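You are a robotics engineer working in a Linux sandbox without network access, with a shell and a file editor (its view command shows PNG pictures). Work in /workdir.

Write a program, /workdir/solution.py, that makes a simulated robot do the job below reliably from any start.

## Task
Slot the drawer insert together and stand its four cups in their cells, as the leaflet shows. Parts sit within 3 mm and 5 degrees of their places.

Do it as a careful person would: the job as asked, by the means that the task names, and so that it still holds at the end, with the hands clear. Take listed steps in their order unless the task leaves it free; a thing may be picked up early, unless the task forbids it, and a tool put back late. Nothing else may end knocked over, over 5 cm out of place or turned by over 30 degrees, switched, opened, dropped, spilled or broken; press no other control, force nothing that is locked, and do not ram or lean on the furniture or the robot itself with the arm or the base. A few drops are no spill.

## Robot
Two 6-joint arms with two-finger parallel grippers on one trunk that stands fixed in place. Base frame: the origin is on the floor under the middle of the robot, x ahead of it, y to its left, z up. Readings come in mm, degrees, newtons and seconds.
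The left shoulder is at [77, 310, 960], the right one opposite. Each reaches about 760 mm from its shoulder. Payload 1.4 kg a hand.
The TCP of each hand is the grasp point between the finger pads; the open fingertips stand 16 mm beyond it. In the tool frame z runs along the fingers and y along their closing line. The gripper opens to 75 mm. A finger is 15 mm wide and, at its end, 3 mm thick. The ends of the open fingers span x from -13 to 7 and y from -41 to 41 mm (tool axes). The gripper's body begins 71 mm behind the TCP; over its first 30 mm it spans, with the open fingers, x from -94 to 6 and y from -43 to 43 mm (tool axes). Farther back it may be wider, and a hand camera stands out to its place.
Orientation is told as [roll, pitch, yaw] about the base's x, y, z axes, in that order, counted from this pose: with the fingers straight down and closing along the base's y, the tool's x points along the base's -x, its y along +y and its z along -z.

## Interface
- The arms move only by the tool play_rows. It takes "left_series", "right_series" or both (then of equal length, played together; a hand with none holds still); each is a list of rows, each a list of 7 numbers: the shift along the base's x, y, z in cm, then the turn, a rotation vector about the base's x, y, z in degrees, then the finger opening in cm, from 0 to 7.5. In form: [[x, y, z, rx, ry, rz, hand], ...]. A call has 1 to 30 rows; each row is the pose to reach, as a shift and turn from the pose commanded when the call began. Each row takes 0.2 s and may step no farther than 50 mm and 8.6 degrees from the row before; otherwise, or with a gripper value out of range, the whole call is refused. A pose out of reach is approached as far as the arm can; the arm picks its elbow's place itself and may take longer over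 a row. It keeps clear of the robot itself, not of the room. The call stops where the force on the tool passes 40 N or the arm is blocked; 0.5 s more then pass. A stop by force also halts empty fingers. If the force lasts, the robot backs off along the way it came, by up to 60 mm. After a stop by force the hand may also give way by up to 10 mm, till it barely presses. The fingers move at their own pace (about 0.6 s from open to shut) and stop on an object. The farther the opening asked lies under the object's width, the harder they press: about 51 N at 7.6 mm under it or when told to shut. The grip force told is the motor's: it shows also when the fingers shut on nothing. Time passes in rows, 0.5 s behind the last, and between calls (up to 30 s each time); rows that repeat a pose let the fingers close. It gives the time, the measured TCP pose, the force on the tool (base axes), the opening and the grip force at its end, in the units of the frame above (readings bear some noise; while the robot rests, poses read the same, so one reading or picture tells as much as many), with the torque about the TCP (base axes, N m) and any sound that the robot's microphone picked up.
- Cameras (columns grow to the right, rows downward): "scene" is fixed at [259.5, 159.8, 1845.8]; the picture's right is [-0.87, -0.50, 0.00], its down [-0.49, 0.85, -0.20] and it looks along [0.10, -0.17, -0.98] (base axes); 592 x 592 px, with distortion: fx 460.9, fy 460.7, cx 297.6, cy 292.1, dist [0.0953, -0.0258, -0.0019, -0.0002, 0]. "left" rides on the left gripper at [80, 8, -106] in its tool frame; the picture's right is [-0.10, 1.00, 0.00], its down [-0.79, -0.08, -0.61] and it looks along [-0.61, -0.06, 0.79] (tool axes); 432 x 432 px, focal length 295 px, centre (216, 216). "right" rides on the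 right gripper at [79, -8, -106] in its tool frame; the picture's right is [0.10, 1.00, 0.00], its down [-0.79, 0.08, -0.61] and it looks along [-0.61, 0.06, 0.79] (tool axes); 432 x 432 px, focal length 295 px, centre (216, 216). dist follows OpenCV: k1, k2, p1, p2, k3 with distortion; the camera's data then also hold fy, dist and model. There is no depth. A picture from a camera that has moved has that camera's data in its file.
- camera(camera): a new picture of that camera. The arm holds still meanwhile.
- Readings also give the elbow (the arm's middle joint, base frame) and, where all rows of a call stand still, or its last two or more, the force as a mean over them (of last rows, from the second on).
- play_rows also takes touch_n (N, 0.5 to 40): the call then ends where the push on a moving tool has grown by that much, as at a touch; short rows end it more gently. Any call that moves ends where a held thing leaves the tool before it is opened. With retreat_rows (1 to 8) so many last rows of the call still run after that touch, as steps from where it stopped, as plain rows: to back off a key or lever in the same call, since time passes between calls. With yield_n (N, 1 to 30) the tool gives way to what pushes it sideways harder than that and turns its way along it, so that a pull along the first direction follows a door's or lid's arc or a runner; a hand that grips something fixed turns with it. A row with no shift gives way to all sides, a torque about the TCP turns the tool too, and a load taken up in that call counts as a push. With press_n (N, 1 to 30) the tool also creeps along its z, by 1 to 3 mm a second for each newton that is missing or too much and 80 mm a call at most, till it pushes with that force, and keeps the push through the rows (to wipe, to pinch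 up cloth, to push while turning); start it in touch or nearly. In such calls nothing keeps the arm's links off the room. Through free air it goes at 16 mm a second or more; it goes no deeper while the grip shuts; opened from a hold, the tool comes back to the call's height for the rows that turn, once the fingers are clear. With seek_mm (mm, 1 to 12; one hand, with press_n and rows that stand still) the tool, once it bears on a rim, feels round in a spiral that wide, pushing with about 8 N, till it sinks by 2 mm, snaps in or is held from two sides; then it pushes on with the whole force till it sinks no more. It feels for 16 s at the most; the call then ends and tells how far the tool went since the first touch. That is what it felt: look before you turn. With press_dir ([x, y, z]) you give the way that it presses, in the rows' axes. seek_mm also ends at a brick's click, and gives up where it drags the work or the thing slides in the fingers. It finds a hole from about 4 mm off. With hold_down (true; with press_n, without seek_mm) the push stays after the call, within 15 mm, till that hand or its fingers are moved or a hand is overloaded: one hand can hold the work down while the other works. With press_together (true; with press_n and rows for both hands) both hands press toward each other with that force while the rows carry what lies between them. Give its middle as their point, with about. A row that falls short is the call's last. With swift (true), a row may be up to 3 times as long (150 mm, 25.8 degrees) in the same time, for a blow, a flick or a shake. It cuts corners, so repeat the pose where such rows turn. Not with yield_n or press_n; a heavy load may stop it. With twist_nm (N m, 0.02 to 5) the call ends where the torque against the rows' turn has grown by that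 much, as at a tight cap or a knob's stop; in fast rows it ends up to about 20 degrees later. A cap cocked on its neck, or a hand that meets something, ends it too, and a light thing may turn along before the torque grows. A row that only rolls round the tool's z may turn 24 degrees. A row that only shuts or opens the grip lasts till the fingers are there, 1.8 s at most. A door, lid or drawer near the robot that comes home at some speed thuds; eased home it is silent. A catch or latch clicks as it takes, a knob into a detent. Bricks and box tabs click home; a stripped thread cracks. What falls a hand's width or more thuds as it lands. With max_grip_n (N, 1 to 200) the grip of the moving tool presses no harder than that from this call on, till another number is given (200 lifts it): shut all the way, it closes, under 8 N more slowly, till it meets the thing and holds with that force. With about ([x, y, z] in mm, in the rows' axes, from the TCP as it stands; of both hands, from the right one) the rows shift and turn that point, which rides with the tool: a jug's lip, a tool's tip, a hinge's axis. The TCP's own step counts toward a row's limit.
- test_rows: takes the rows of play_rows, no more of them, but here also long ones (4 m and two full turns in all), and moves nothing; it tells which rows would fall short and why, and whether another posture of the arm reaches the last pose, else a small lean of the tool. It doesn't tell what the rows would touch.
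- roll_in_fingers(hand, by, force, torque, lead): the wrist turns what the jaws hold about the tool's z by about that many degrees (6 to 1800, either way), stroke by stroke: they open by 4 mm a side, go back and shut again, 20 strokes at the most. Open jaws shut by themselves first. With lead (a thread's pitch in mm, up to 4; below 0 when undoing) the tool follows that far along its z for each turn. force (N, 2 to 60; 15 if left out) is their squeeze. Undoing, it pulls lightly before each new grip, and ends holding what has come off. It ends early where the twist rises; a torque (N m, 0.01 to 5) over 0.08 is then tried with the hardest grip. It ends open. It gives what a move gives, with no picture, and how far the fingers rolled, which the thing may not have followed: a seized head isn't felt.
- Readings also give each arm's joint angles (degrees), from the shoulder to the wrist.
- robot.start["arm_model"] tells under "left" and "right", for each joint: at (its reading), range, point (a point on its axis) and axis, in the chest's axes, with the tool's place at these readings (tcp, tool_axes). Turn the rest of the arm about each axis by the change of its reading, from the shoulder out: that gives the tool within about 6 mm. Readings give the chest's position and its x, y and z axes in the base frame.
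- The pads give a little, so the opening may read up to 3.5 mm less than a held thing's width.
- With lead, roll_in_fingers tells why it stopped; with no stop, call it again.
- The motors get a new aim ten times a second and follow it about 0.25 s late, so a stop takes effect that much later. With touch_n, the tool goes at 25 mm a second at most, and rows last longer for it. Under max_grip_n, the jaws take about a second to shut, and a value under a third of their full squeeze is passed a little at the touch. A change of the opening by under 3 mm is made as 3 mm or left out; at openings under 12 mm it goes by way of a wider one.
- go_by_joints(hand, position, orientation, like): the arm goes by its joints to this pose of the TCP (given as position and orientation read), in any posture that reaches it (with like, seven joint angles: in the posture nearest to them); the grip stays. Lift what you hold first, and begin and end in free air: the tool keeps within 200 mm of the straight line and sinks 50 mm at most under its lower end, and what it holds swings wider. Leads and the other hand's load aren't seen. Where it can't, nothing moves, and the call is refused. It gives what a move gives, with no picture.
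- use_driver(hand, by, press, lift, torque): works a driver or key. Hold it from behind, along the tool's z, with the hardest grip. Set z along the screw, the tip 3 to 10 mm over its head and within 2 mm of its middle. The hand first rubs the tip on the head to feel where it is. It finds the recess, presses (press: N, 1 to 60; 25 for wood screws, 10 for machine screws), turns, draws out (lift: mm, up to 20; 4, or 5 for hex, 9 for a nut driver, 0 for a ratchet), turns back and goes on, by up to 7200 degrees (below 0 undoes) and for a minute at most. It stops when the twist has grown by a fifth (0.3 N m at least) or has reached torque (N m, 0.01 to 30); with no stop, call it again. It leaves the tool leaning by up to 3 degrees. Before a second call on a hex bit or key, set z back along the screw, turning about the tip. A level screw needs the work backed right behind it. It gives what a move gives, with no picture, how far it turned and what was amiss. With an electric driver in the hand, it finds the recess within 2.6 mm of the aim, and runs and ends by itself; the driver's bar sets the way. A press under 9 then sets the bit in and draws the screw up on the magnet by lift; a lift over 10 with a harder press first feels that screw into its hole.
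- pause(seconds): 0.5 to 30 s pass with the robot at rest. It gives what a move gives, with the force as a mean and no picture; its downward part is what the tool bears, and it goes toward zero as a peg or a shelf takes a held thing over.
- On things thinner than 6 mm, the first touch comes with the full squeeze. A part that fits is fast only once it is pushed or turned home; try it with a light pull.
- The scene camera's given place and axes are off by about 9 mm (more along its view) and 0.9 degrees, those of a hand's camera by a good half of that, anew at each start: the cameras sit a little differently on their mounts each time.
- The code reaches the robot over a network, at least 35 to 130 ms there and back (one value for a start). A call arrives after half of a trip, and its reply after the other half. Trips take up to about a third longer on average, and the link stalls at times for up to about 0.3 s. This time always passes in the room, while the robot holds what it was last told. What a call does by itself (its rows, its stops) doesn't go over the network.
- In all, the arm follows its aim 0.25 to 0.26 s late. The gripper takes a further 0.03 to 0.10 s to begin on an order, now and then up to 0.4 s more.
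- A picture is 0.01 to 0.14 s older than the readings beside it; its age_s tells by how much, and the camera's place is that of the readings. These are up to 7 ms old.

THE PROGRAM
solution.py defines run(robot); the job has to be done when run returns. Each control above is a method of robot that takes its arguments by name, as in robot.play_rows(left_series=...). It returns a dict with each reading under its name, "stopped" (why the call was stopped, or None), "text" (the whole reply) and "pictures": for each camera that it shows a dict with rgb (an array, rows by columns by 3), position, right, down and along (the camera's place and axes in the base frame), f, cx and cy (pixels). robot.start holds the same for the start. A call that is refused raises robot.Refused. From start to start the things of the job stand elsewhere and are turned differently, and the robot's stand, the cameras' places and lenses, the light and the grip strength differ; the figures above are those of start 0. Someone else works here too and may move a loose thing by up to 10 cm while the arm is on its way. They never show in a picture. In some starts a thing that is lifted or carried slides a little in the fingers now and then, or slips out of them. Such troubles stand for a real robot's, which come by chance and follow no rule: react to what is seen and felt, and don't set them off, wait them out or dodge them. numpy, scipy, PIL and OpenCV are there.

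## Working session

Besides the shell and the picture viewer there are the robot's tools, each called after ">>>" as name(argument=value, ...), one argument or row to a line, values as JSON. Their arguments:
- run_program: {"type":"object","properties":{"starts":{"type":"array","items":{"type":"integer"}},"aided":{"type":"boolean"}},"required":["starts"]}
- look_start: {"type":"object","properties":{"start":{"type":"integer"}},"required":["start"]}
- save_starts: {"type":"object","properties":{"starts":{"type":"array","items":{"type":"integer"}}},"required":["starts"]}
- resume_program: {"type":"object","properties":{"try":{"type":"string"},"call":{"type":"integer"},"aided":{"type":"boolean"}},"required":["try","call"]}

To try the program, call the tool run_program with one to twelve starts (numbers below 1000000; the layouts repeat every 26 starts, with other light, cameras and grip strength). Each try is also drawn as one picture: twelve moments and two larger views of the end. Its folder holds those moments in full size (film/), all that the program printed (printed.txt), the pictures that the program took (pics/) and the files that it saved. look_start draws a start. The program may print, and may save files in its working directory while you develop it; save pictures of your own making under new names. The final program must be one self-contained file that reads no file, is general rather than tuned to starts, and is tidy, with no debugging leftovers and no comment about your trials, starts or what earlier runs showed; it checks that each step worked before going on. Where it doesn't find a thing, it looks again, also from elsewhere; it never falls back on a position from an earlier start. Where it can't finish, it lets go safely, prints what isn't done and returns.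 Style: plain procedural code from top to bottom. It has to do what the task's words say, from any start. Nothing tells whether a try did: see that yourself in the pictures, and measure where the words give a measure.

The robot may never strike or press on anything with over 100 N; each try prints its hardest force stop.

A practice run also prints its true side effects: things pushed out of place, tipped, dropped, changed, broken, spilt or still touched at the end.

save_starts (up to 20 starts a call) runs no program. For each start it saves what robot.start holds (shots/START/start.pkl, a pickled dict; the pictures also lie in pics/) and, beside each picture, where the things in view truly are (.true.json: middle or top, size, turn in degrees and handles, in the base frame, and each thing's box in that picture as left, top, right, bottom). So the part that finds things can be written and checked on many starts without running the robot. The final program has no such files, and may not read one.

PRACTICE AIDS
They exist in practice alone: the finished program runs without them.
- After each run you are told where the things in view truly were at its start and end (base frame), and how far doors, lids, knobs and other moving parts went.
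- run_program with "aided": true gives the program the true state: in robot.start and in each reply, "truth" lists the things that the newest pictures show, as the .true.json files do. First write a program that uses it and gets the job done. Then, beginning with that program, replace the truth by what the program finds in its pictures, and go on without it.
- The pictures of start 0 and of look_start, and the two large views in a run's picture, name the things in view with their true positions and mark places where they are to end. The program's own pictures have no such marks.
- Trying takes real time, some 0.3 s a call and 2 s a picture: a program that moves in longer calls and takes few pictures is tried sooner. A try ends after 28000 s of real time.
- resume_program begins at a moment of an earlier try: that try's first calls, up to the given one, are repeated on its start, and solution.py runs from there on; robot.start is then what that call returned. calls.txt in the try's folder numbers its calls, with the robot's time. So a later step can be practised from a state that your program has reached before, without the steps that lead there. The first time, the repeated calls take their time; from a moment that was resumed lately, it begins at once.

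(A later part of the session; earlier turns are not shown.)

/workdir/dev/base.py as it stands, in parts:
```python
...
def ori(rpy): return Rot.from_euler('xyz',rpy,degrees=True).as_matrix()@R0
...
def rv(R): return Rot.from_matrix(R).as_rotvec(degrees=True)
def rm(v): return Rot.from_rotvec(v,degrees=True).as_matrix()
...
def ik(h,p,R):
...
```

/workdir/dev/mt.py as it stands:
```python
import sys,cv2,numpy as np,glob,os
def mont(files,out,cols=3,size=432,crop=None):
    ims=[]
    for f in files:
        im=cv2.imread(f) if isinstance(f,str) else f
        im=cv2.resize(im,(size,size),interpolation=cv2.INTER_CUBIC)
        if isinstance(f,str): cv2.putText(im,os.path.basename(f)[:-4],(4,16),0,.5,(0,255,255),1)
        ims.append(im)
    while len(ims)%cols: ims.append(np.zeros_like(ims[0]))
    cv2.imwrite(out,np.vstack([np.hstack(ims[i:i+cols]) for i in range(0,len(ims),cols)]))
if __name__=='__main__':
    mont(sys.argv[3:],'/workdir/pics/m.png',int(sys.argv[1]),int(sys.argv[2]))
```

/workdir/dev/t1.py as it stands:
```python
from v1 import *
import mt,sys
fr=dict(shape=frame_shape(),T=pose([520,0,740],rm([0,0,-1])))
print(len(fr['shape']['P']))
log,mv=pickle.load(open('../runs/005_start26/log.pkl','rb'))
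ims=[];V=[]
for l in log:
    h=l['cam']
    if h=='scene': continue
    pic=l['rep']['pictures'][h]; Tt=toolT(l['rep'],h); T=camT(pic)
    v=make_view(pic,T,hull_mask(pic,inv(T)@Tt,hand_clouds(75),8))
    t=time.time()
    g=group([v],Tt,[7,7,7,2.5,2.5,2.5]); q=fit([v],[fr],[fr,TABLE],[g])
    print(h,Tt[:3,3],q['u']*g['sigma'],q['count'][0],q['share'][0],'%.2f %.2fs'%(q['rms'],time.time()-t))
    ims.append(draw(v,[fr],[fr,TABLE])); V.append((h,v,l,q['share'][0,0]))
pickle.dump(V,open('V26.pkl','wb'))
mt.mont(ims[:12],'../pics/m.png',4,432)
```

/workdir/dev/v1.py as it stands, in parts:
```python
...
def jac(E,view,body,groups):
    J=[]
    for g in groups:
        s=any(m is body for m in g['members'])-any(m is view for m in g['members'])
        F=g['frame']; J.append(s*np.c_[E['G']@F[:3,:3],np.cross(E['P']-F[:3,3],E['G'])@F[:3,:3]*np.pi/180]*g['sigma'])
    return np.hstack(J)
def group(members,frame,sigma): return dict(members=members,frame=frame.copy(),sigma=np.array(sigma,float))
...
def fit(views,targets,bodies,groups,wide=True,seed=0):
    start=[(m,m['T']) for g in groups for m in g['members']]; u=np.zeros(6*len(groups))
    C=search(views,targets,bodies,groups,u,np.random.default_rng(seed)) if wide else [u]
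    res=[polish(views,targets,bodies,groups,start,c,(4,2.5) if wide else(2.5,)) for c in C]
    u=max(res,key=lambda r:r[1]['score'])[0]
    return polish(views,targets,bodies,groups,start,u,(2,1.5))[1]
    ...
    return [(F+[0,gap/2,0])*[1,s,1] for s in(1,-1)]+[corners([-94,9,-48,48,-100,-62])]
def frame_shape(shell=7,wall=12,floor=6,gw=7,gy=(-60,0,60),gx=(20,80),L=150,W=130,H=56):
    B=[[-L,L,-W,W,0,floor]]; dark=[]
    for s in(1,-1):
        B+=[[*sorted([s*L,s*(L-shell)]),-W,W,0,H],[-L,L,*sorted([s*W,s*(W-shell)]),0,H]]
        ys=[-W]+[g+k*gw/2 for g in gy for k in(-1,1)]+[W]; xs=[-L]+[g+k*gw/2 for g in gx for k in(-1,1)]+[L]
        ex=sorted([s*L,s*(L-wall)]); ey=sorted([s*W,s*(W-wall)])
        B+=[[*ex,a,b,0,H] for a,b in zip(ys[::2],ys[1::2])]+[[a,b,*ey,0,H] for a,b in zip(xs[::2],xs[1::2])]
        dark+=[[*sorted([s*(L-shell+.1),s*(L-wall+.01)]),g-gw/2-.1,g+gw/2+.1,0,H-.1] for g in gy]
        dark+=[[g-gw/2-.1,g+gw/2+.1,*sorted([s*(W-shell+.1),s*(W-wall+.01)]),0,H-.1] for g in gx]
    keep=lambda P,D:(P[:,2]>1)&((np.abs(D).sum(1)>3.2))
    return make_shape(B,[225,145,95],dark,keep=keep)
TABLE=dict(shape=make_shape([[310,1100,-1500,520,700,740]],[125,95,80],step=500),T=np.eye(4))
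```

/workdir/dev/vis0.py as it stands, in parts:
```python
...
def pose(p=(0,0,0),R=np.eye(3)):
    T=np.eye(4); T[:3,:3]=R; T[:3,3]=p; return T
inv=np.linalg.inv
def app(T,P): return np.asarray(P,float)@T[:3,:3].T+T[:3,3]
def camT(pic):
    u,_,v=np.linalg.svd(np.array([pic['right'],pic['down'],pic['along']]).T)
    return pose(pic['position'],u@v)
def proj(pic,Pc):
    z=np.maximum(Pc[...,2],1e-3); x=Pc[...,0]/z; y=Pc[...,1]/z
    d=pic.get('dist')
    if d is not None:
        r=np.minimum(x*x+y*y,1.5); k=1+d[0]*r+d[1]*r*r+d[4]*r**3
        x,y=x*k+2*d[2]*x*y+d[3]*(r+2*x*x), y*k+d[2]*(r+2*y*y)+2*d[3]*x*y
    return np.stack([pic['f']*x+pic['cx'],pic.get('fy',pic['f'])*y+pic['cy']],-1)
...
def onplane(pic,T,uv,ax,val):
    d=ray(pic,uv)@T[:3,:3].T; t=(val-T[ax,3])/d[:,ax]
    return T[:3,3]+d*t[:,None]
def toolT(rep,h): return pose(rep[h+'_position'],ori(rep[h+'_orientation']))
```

View /workdir/pics/m.png

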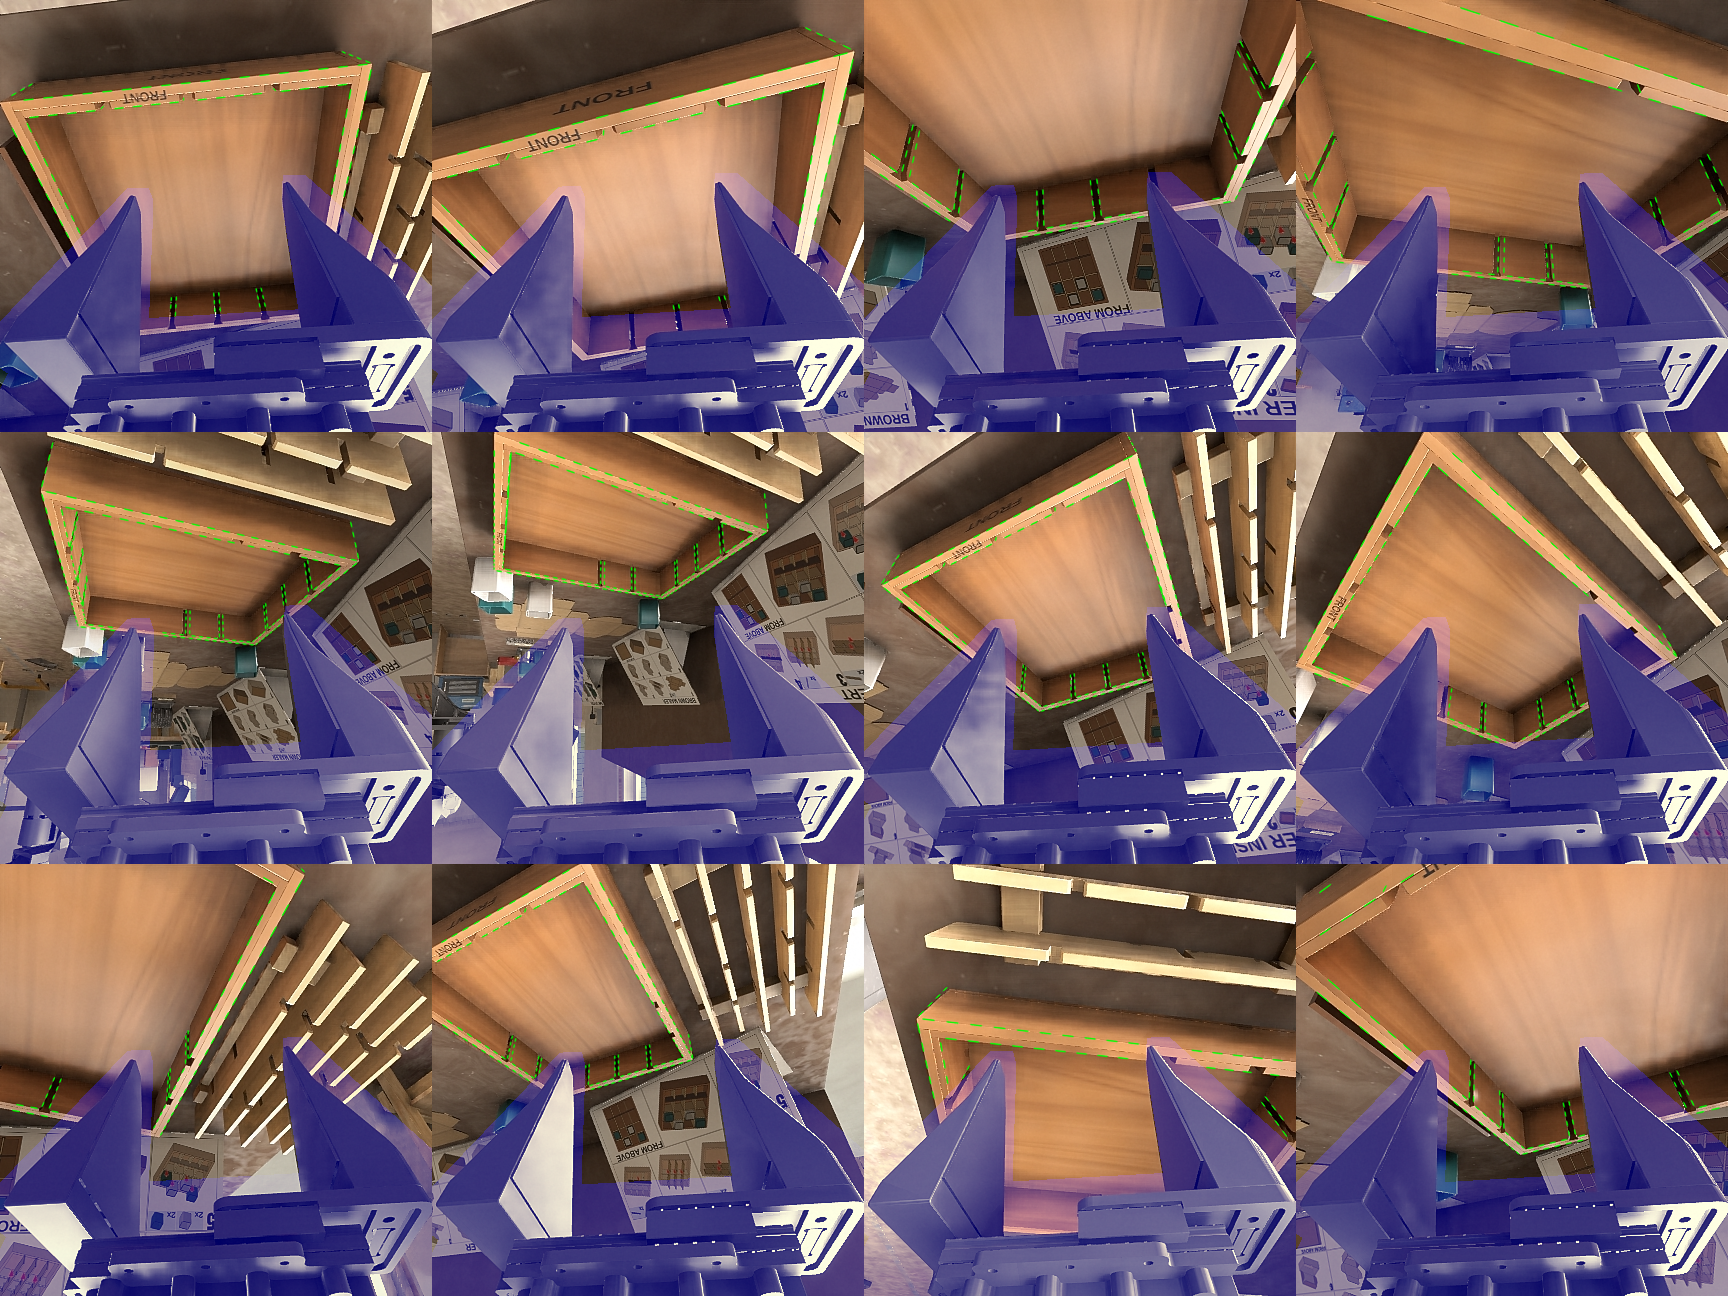

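```bash
cd /workdir/dev; cat > t2.py <<'E'
from v1 import *
V=pickle.load(open('V26.pkl','rb'))
fr=dict(shape=frame_shape(),T=pose([520,0,740],rm([0,0,-1])))
from scipy.optimize import least_squares
names=['shell','wall','gw','gy','gx0','gx1']; x0=np.array([7,12,7,60,20,80.])
def mk(x): return frame_shape(x[0],x[1],6,x[2],(-x[3],0,x[3]),(x[4],x[5]))
x=x0.copy()
for it in range(3):
    s0=mk(x); fr['shape']=s0; dP=[]
    for k in range(len(x)):
        y=x.copy(); y[k]+=.01; s1=mk(y); assert len(s1['P'])==len(s0['P'])
        j=np.linalg.norm(s0['P'][:,None]-s1['P'],axis=2).argmin(1); dP.append((s1['P'][j]-s0['P'])/.01@fr['T'][:3,:3].T)
    A=np.eye(len(x)+1)*1e-3;bb=np.zeros(len(x)+1)
    for h,v,l,sh in V:
        g=group([v],toolT(l['rep'],h),[7,7,7,2.5,2.5,2.5]); q=fit([v],[fr],[fr,TABLE],[g],wide=False)
        E=q['Es'][0]; Jc=jac(E,v,fr,[g]); 
        pol=np.sign(np.nan_to_num(E['want']).sum(1))
        Jx=np.stack([(E['G']*d[E['idx']]).sum(1) for d in dP]+[pol],1)
        w=q['w']/(1+(q['e']/.5)**2)**2; sw=np.sqrt(w)[:,None]
        Pm=np.eye(len(w))-(Jc*sw)@inv((Jc*sw).T@(Jc*sw)+1e-3*np.eye(6))@(Jc*sw).T
        A+=(Jx*sw).T@Pm@(Jx*sw); bb+=(Jx*sw).T@Pm@(q['e']*sw[:,0])
    d=np.linalg.solve(A,bb); x+=d[:-1]; print(dict(zip(names,x.round(2))),'bias px',d[-1],np.sqrt(np.diag(inv(A)))*.2)
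def ortho(v,T,o,a,b,ra,rb,k=5):
    A,B=np.meshgrid(np.arange(*ra,1/k),np.arange(rb[1],rb[0],-1/k))
    P=np.array(o)+A[...,None]*np.array(a)+B[...,None]*np.array(b)
    uv=proj(v['pic'],app(inv(v['T'])@T,P)).astype(np.float32)
    im=cv2.remap(v['pic']['rgb'],uv,None,cv2.INTER_CUBIC)[...,::-1].copy()
    for t in range(int(np.ceil(ra[0]/10))*10,ra[1],10):
        X=int((t-ra[0])*k); cv2.line(im,(X,0),(X,8),(0,255,0)); cv2.putText(im,str(t),(X-12,20),0,.35,(0,255,0))
    for t in range(int(np.ceil(rb[0]/10))*10,rb[1],10):
        Y=int((rb[1]-t)*k); cv2.line(im,(0,Y),(8,Y),(0,255,0)); cv2.putText(im,str(t),(10,Y+4),0,.35,(0,255,0))
    return im
a=ortho(V[2][1],fr['T'],[138,0,0],[0,1,0],[0,0,1],(-150,150),(-2,64))
b=ortho(V[13][1],pose([525,316,740]),[0,0,0],[1,0,0],[0,0,1],(-150,150),(-4,58))
c=ortho(V[13][1],pose([525,282,740]),[0,0,0],[1,0,0],[0,0,1],(-150,150),(20,58))
d=ortho(V[27][1],pose([525,-163,740]),[0,0,0],[1,0,0],[0,0,1],(-150,150),(-4,44))
e=ortho(V[1][1],fr['T'],[0,0,56],[0,1,0],[1,0,0],(-150,150),(-158,-128))
cv2.imwrite('../pics/m.png',np.vstack([a,b,c,d,e]))
E
python3 t2.py
```

```text
{'shell': np.float64(7.0), 'wall': np.float64(11.96), 'gw': np.float64(6.67), 'gy': np.float64(60.32), 'gx0': np.float64(19.54), 'gx1': np.float64(79.05)} bias px -0.013186760653237482 [6.32 0.01 0.04 0.03 0.11 0.1  0.01]
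{'shell': np.float64(7.0), 'wall': np.float64(11.94), 'gw': np.float64(6.58), 'gy': np.float64(60.47), 'gx0': np.float64(19.37), 'gx1': np.float64(78.42)} bias px -0.01074105672017119 [6.32 0.01 0.04 0.03 0.1  0.07 0.01]
{'shell': np.float64(7.0), 'wall': np.float64(11.94), 'gw': np.float64(6.57), 'gy': np.float64(60.52), 'gx0': np.float64(19.3), 'gx1': np.float64(78.16)} bias px -0.01209594116870865 [6.32 0.01 0.04 0.03 0.1  0.05 0.01]
```

View /workdir/pics/m.png

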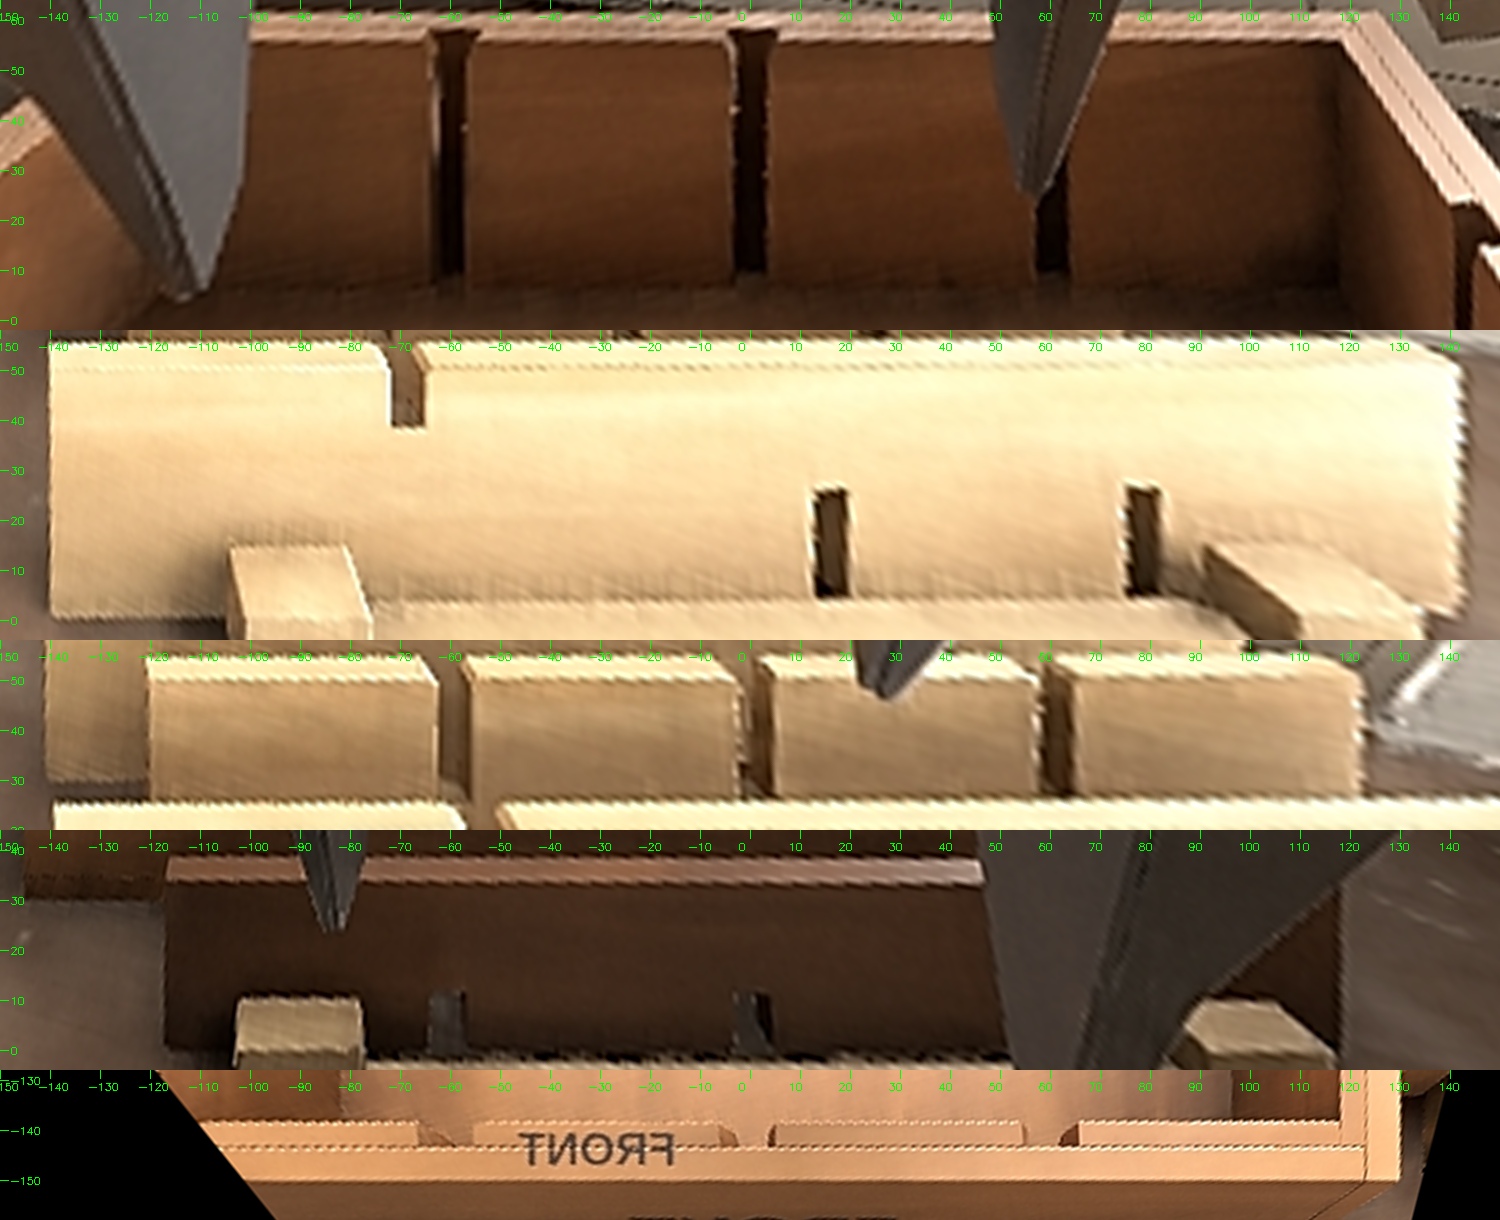

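```bash
cd /workdir/dev; sed -i 's/x0=np.array(\[7,12,7,60,20,80.\])/x0=np.array([7,12,6.6,60.5,16,78.])/' t2.py; python3 t2.py | tail -1 | sed 's/np.float64//g'; sed -i 's/gw=7,gy=(-60,0,60),gx=(20,80)/gw=6.6,gy=(-60.5,0,60.5),gx=(16,78)/' v1.py; python3 t1.py > /dev/null; cat > t3.py <<'E'
from v1 import *
from scipy.optimize import least_squares
V=pickle.load(open('V26.pkl','rb'))
log,mv=pickle.load(open('../runs/005_start26/log.pkl','rb'))
# table edges
for i,uv in ((29,[[20,46],[400,69]]),):
    print(onplane(V[i][1]['pic'],V[i][1]['T'],uv,2,740))
def chain(h,q):
    s=1 if h=='left' else -1; ax=[];pt=[]
    R=np.eye(3); p=np.array([60,300.*s,960])
    for k,(a,t) in enumerate([([0,0,1],[20,0,0]),([0,1,0],[0,0,264]),([0,1,0],[-60,0,245]),([0,1,0],[0,0,74]),([-1,0,0],[0,0,0]),([0,0,1],[44,0,166.3])]):
        ax.append(R@a); pt.append(p); R=R@rm(np.array(a)*q[k]); p=p+R@t
    return np.array(ax),np.array(pt),pose(p,R)
for h in('left','right'):
    W=[x for x in V if x[0]==h][:(14 if h=='left' else 15)]
    Q=[ik(h,x[2]['rep'][h+'_position'],ori(x[2]['rep'][h+'_orientation']))[1] for x in W]
    QC=[ik(h,*x[2]['cmd'][h])[1] for x in W]
    X=np.mean([inv(toolT(x[2]['rep'],h))@camT(x[1]['pic']) for x in W],0)
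    def tq(q):
        ax,pt,T=chain(h,q); ms=[(1.3,(pt[1]+pt[2])/2),(1.0,(pt[2]+pt[3])/2),(.4,pt[3]),(.4,pt[4]),(.8,app(T,[-40,0,-100]))]
        return np.array([sum(np.cross(c-pt[k],[0,0,-m*9.81e-3])@ax[k] for i,(m,c) in enumerate(ms) if i+1>=k or i==4) for k in range(6)])
    TQ=[tq(q) for q in Q]
    for mode in range(4):
        def res(x):
            r=[]
            for w,q,qc,t in zip(W,Q,QC,TQ):
                qq=q+x[:6]+(mode>=1)*x[12:18]*t+(mode>=2)*x[18:24]*np.tanh((qc-q)/.4)
                T=pose(x[24:27]*(mode>=3),rm(x[27:30]*(mode>=3)))@chain(h,qq)[2]@pose(x[6:9],rm(x[9:12]))
                E=inv(T)@w[1]['T']@inv(X); r+=[*E[:3,3],*rv(E[:3,:3])*3]
            return np.r_[r,x*.05]
        s=least_squares(res,np.zeros(30)); r=s.fun[:-30].reshape(-1,6)/[1,1,1,3,3,3]
        print(h,mode,'rms',np.sqrt((r**2).mean(0)),'\n   ',s.x[:12+6*mode])
E
python3 t3.py
```

```text
{'shell': (7.0), 'wall': (11.92), 'gw': (6.64), 'gy': (60.55), 'gx0': (15.14), 'gx1': (78.06)} bias px -0.013790682884150805 [6.32 0.01 0.03 0.03 0.04 0.04 0.01]
[[ 321.59 -443.22  740.  ]
 [ 315.4  -161.59  740.  ]]
left 0 rms [2.5  2.78 2.58 0.59 0.41 0.29] 
    [ 0.32  1.63 -2.53  3.89  0.81  1.37  2.74  3.56 -0.51 -0.54  0.11 -1.37]
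left 1 rms [2.07 2.62 1.68 0.52 0.44 0.3 ] 
    [ 0.48  3.81 -4.91  4.39  0.67  1.23  4.08  2.89  1.04 -0.72  0.07 -1.    0.   -0.17  0.22  1.37 -1.69  0.75]
left 2 rms [1.83 2.16 1.24 0.52 0.39 0.27] 
    [ 0.48  3.36 -5.41  4.43  0.66  1.22  3.89  2.81  0.7  -0.75  0.03 -0.96 -0.   -0.12  0.32  1.09 -2.24 -0.06 -0.45 -0.19 -0.02 -0.06 -0.17 -0.09]
left 3 rms [0.38 1.08 1.01 0.33 0.21 0.24] 
    [ 6.38  0.74  2.13  3.07  0.07  0.11  5.56  1.66  0.33 -0.99 -0.06 -1.16  0.    0.03 -0.34  1.4   2.68  0.03 -0.25 -0.19 -0.05 -0.03 -0.18 -0.03  6.59 11.49 -2.57 -0.15
 -1.65 -7.16]
right 0 rms [1.07 2.02 2.22 0.36 0.31 0.46] 
    [ 0.45 -1.35  2.35 -2.72 -0.62  3.66  6.08  6.24 -0.72 -0.09  0.05 -1.11]
right 1 rms [0.64 1.9  1.35 0.32 0.28 0.44] 
    [ 0.48 -3.89  2.78 -2.58 -0.72  3.71  6.16  6.21  2.46 -0.2   0.09 -1.09 -0.    0.19 -0.07  0.54  1.47  2.98]
right 2 rms [0.67 1.64 1.23 0.33 0.28 0.34] 
    [ 0.49 -3.46  3.87 -2.84 -0.72  3.69  6.15  6.13  1.24 -0.19  0.06 -1.01  0.    0.16 -0.25  0.77  1.51  4.09 -0.24  0.01 -0.11  0.02 -0.04  0.24]
right 3 rms [0.64 1.09 0.69 0.3  0.28 0.33] 
    [-1.15  0.03 -0.37 -1.7  -0.08  3.3   5.19  5.84  1.86 -0.41  0.2  -1.16  0.    0.02  0.06  0.46  1.12  2.95 -0.22 -0.05 -0.04  0.04 -0.09  0.2   1.65 -5.48 -4.06 -0.36
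 -0.91  0.92]
```

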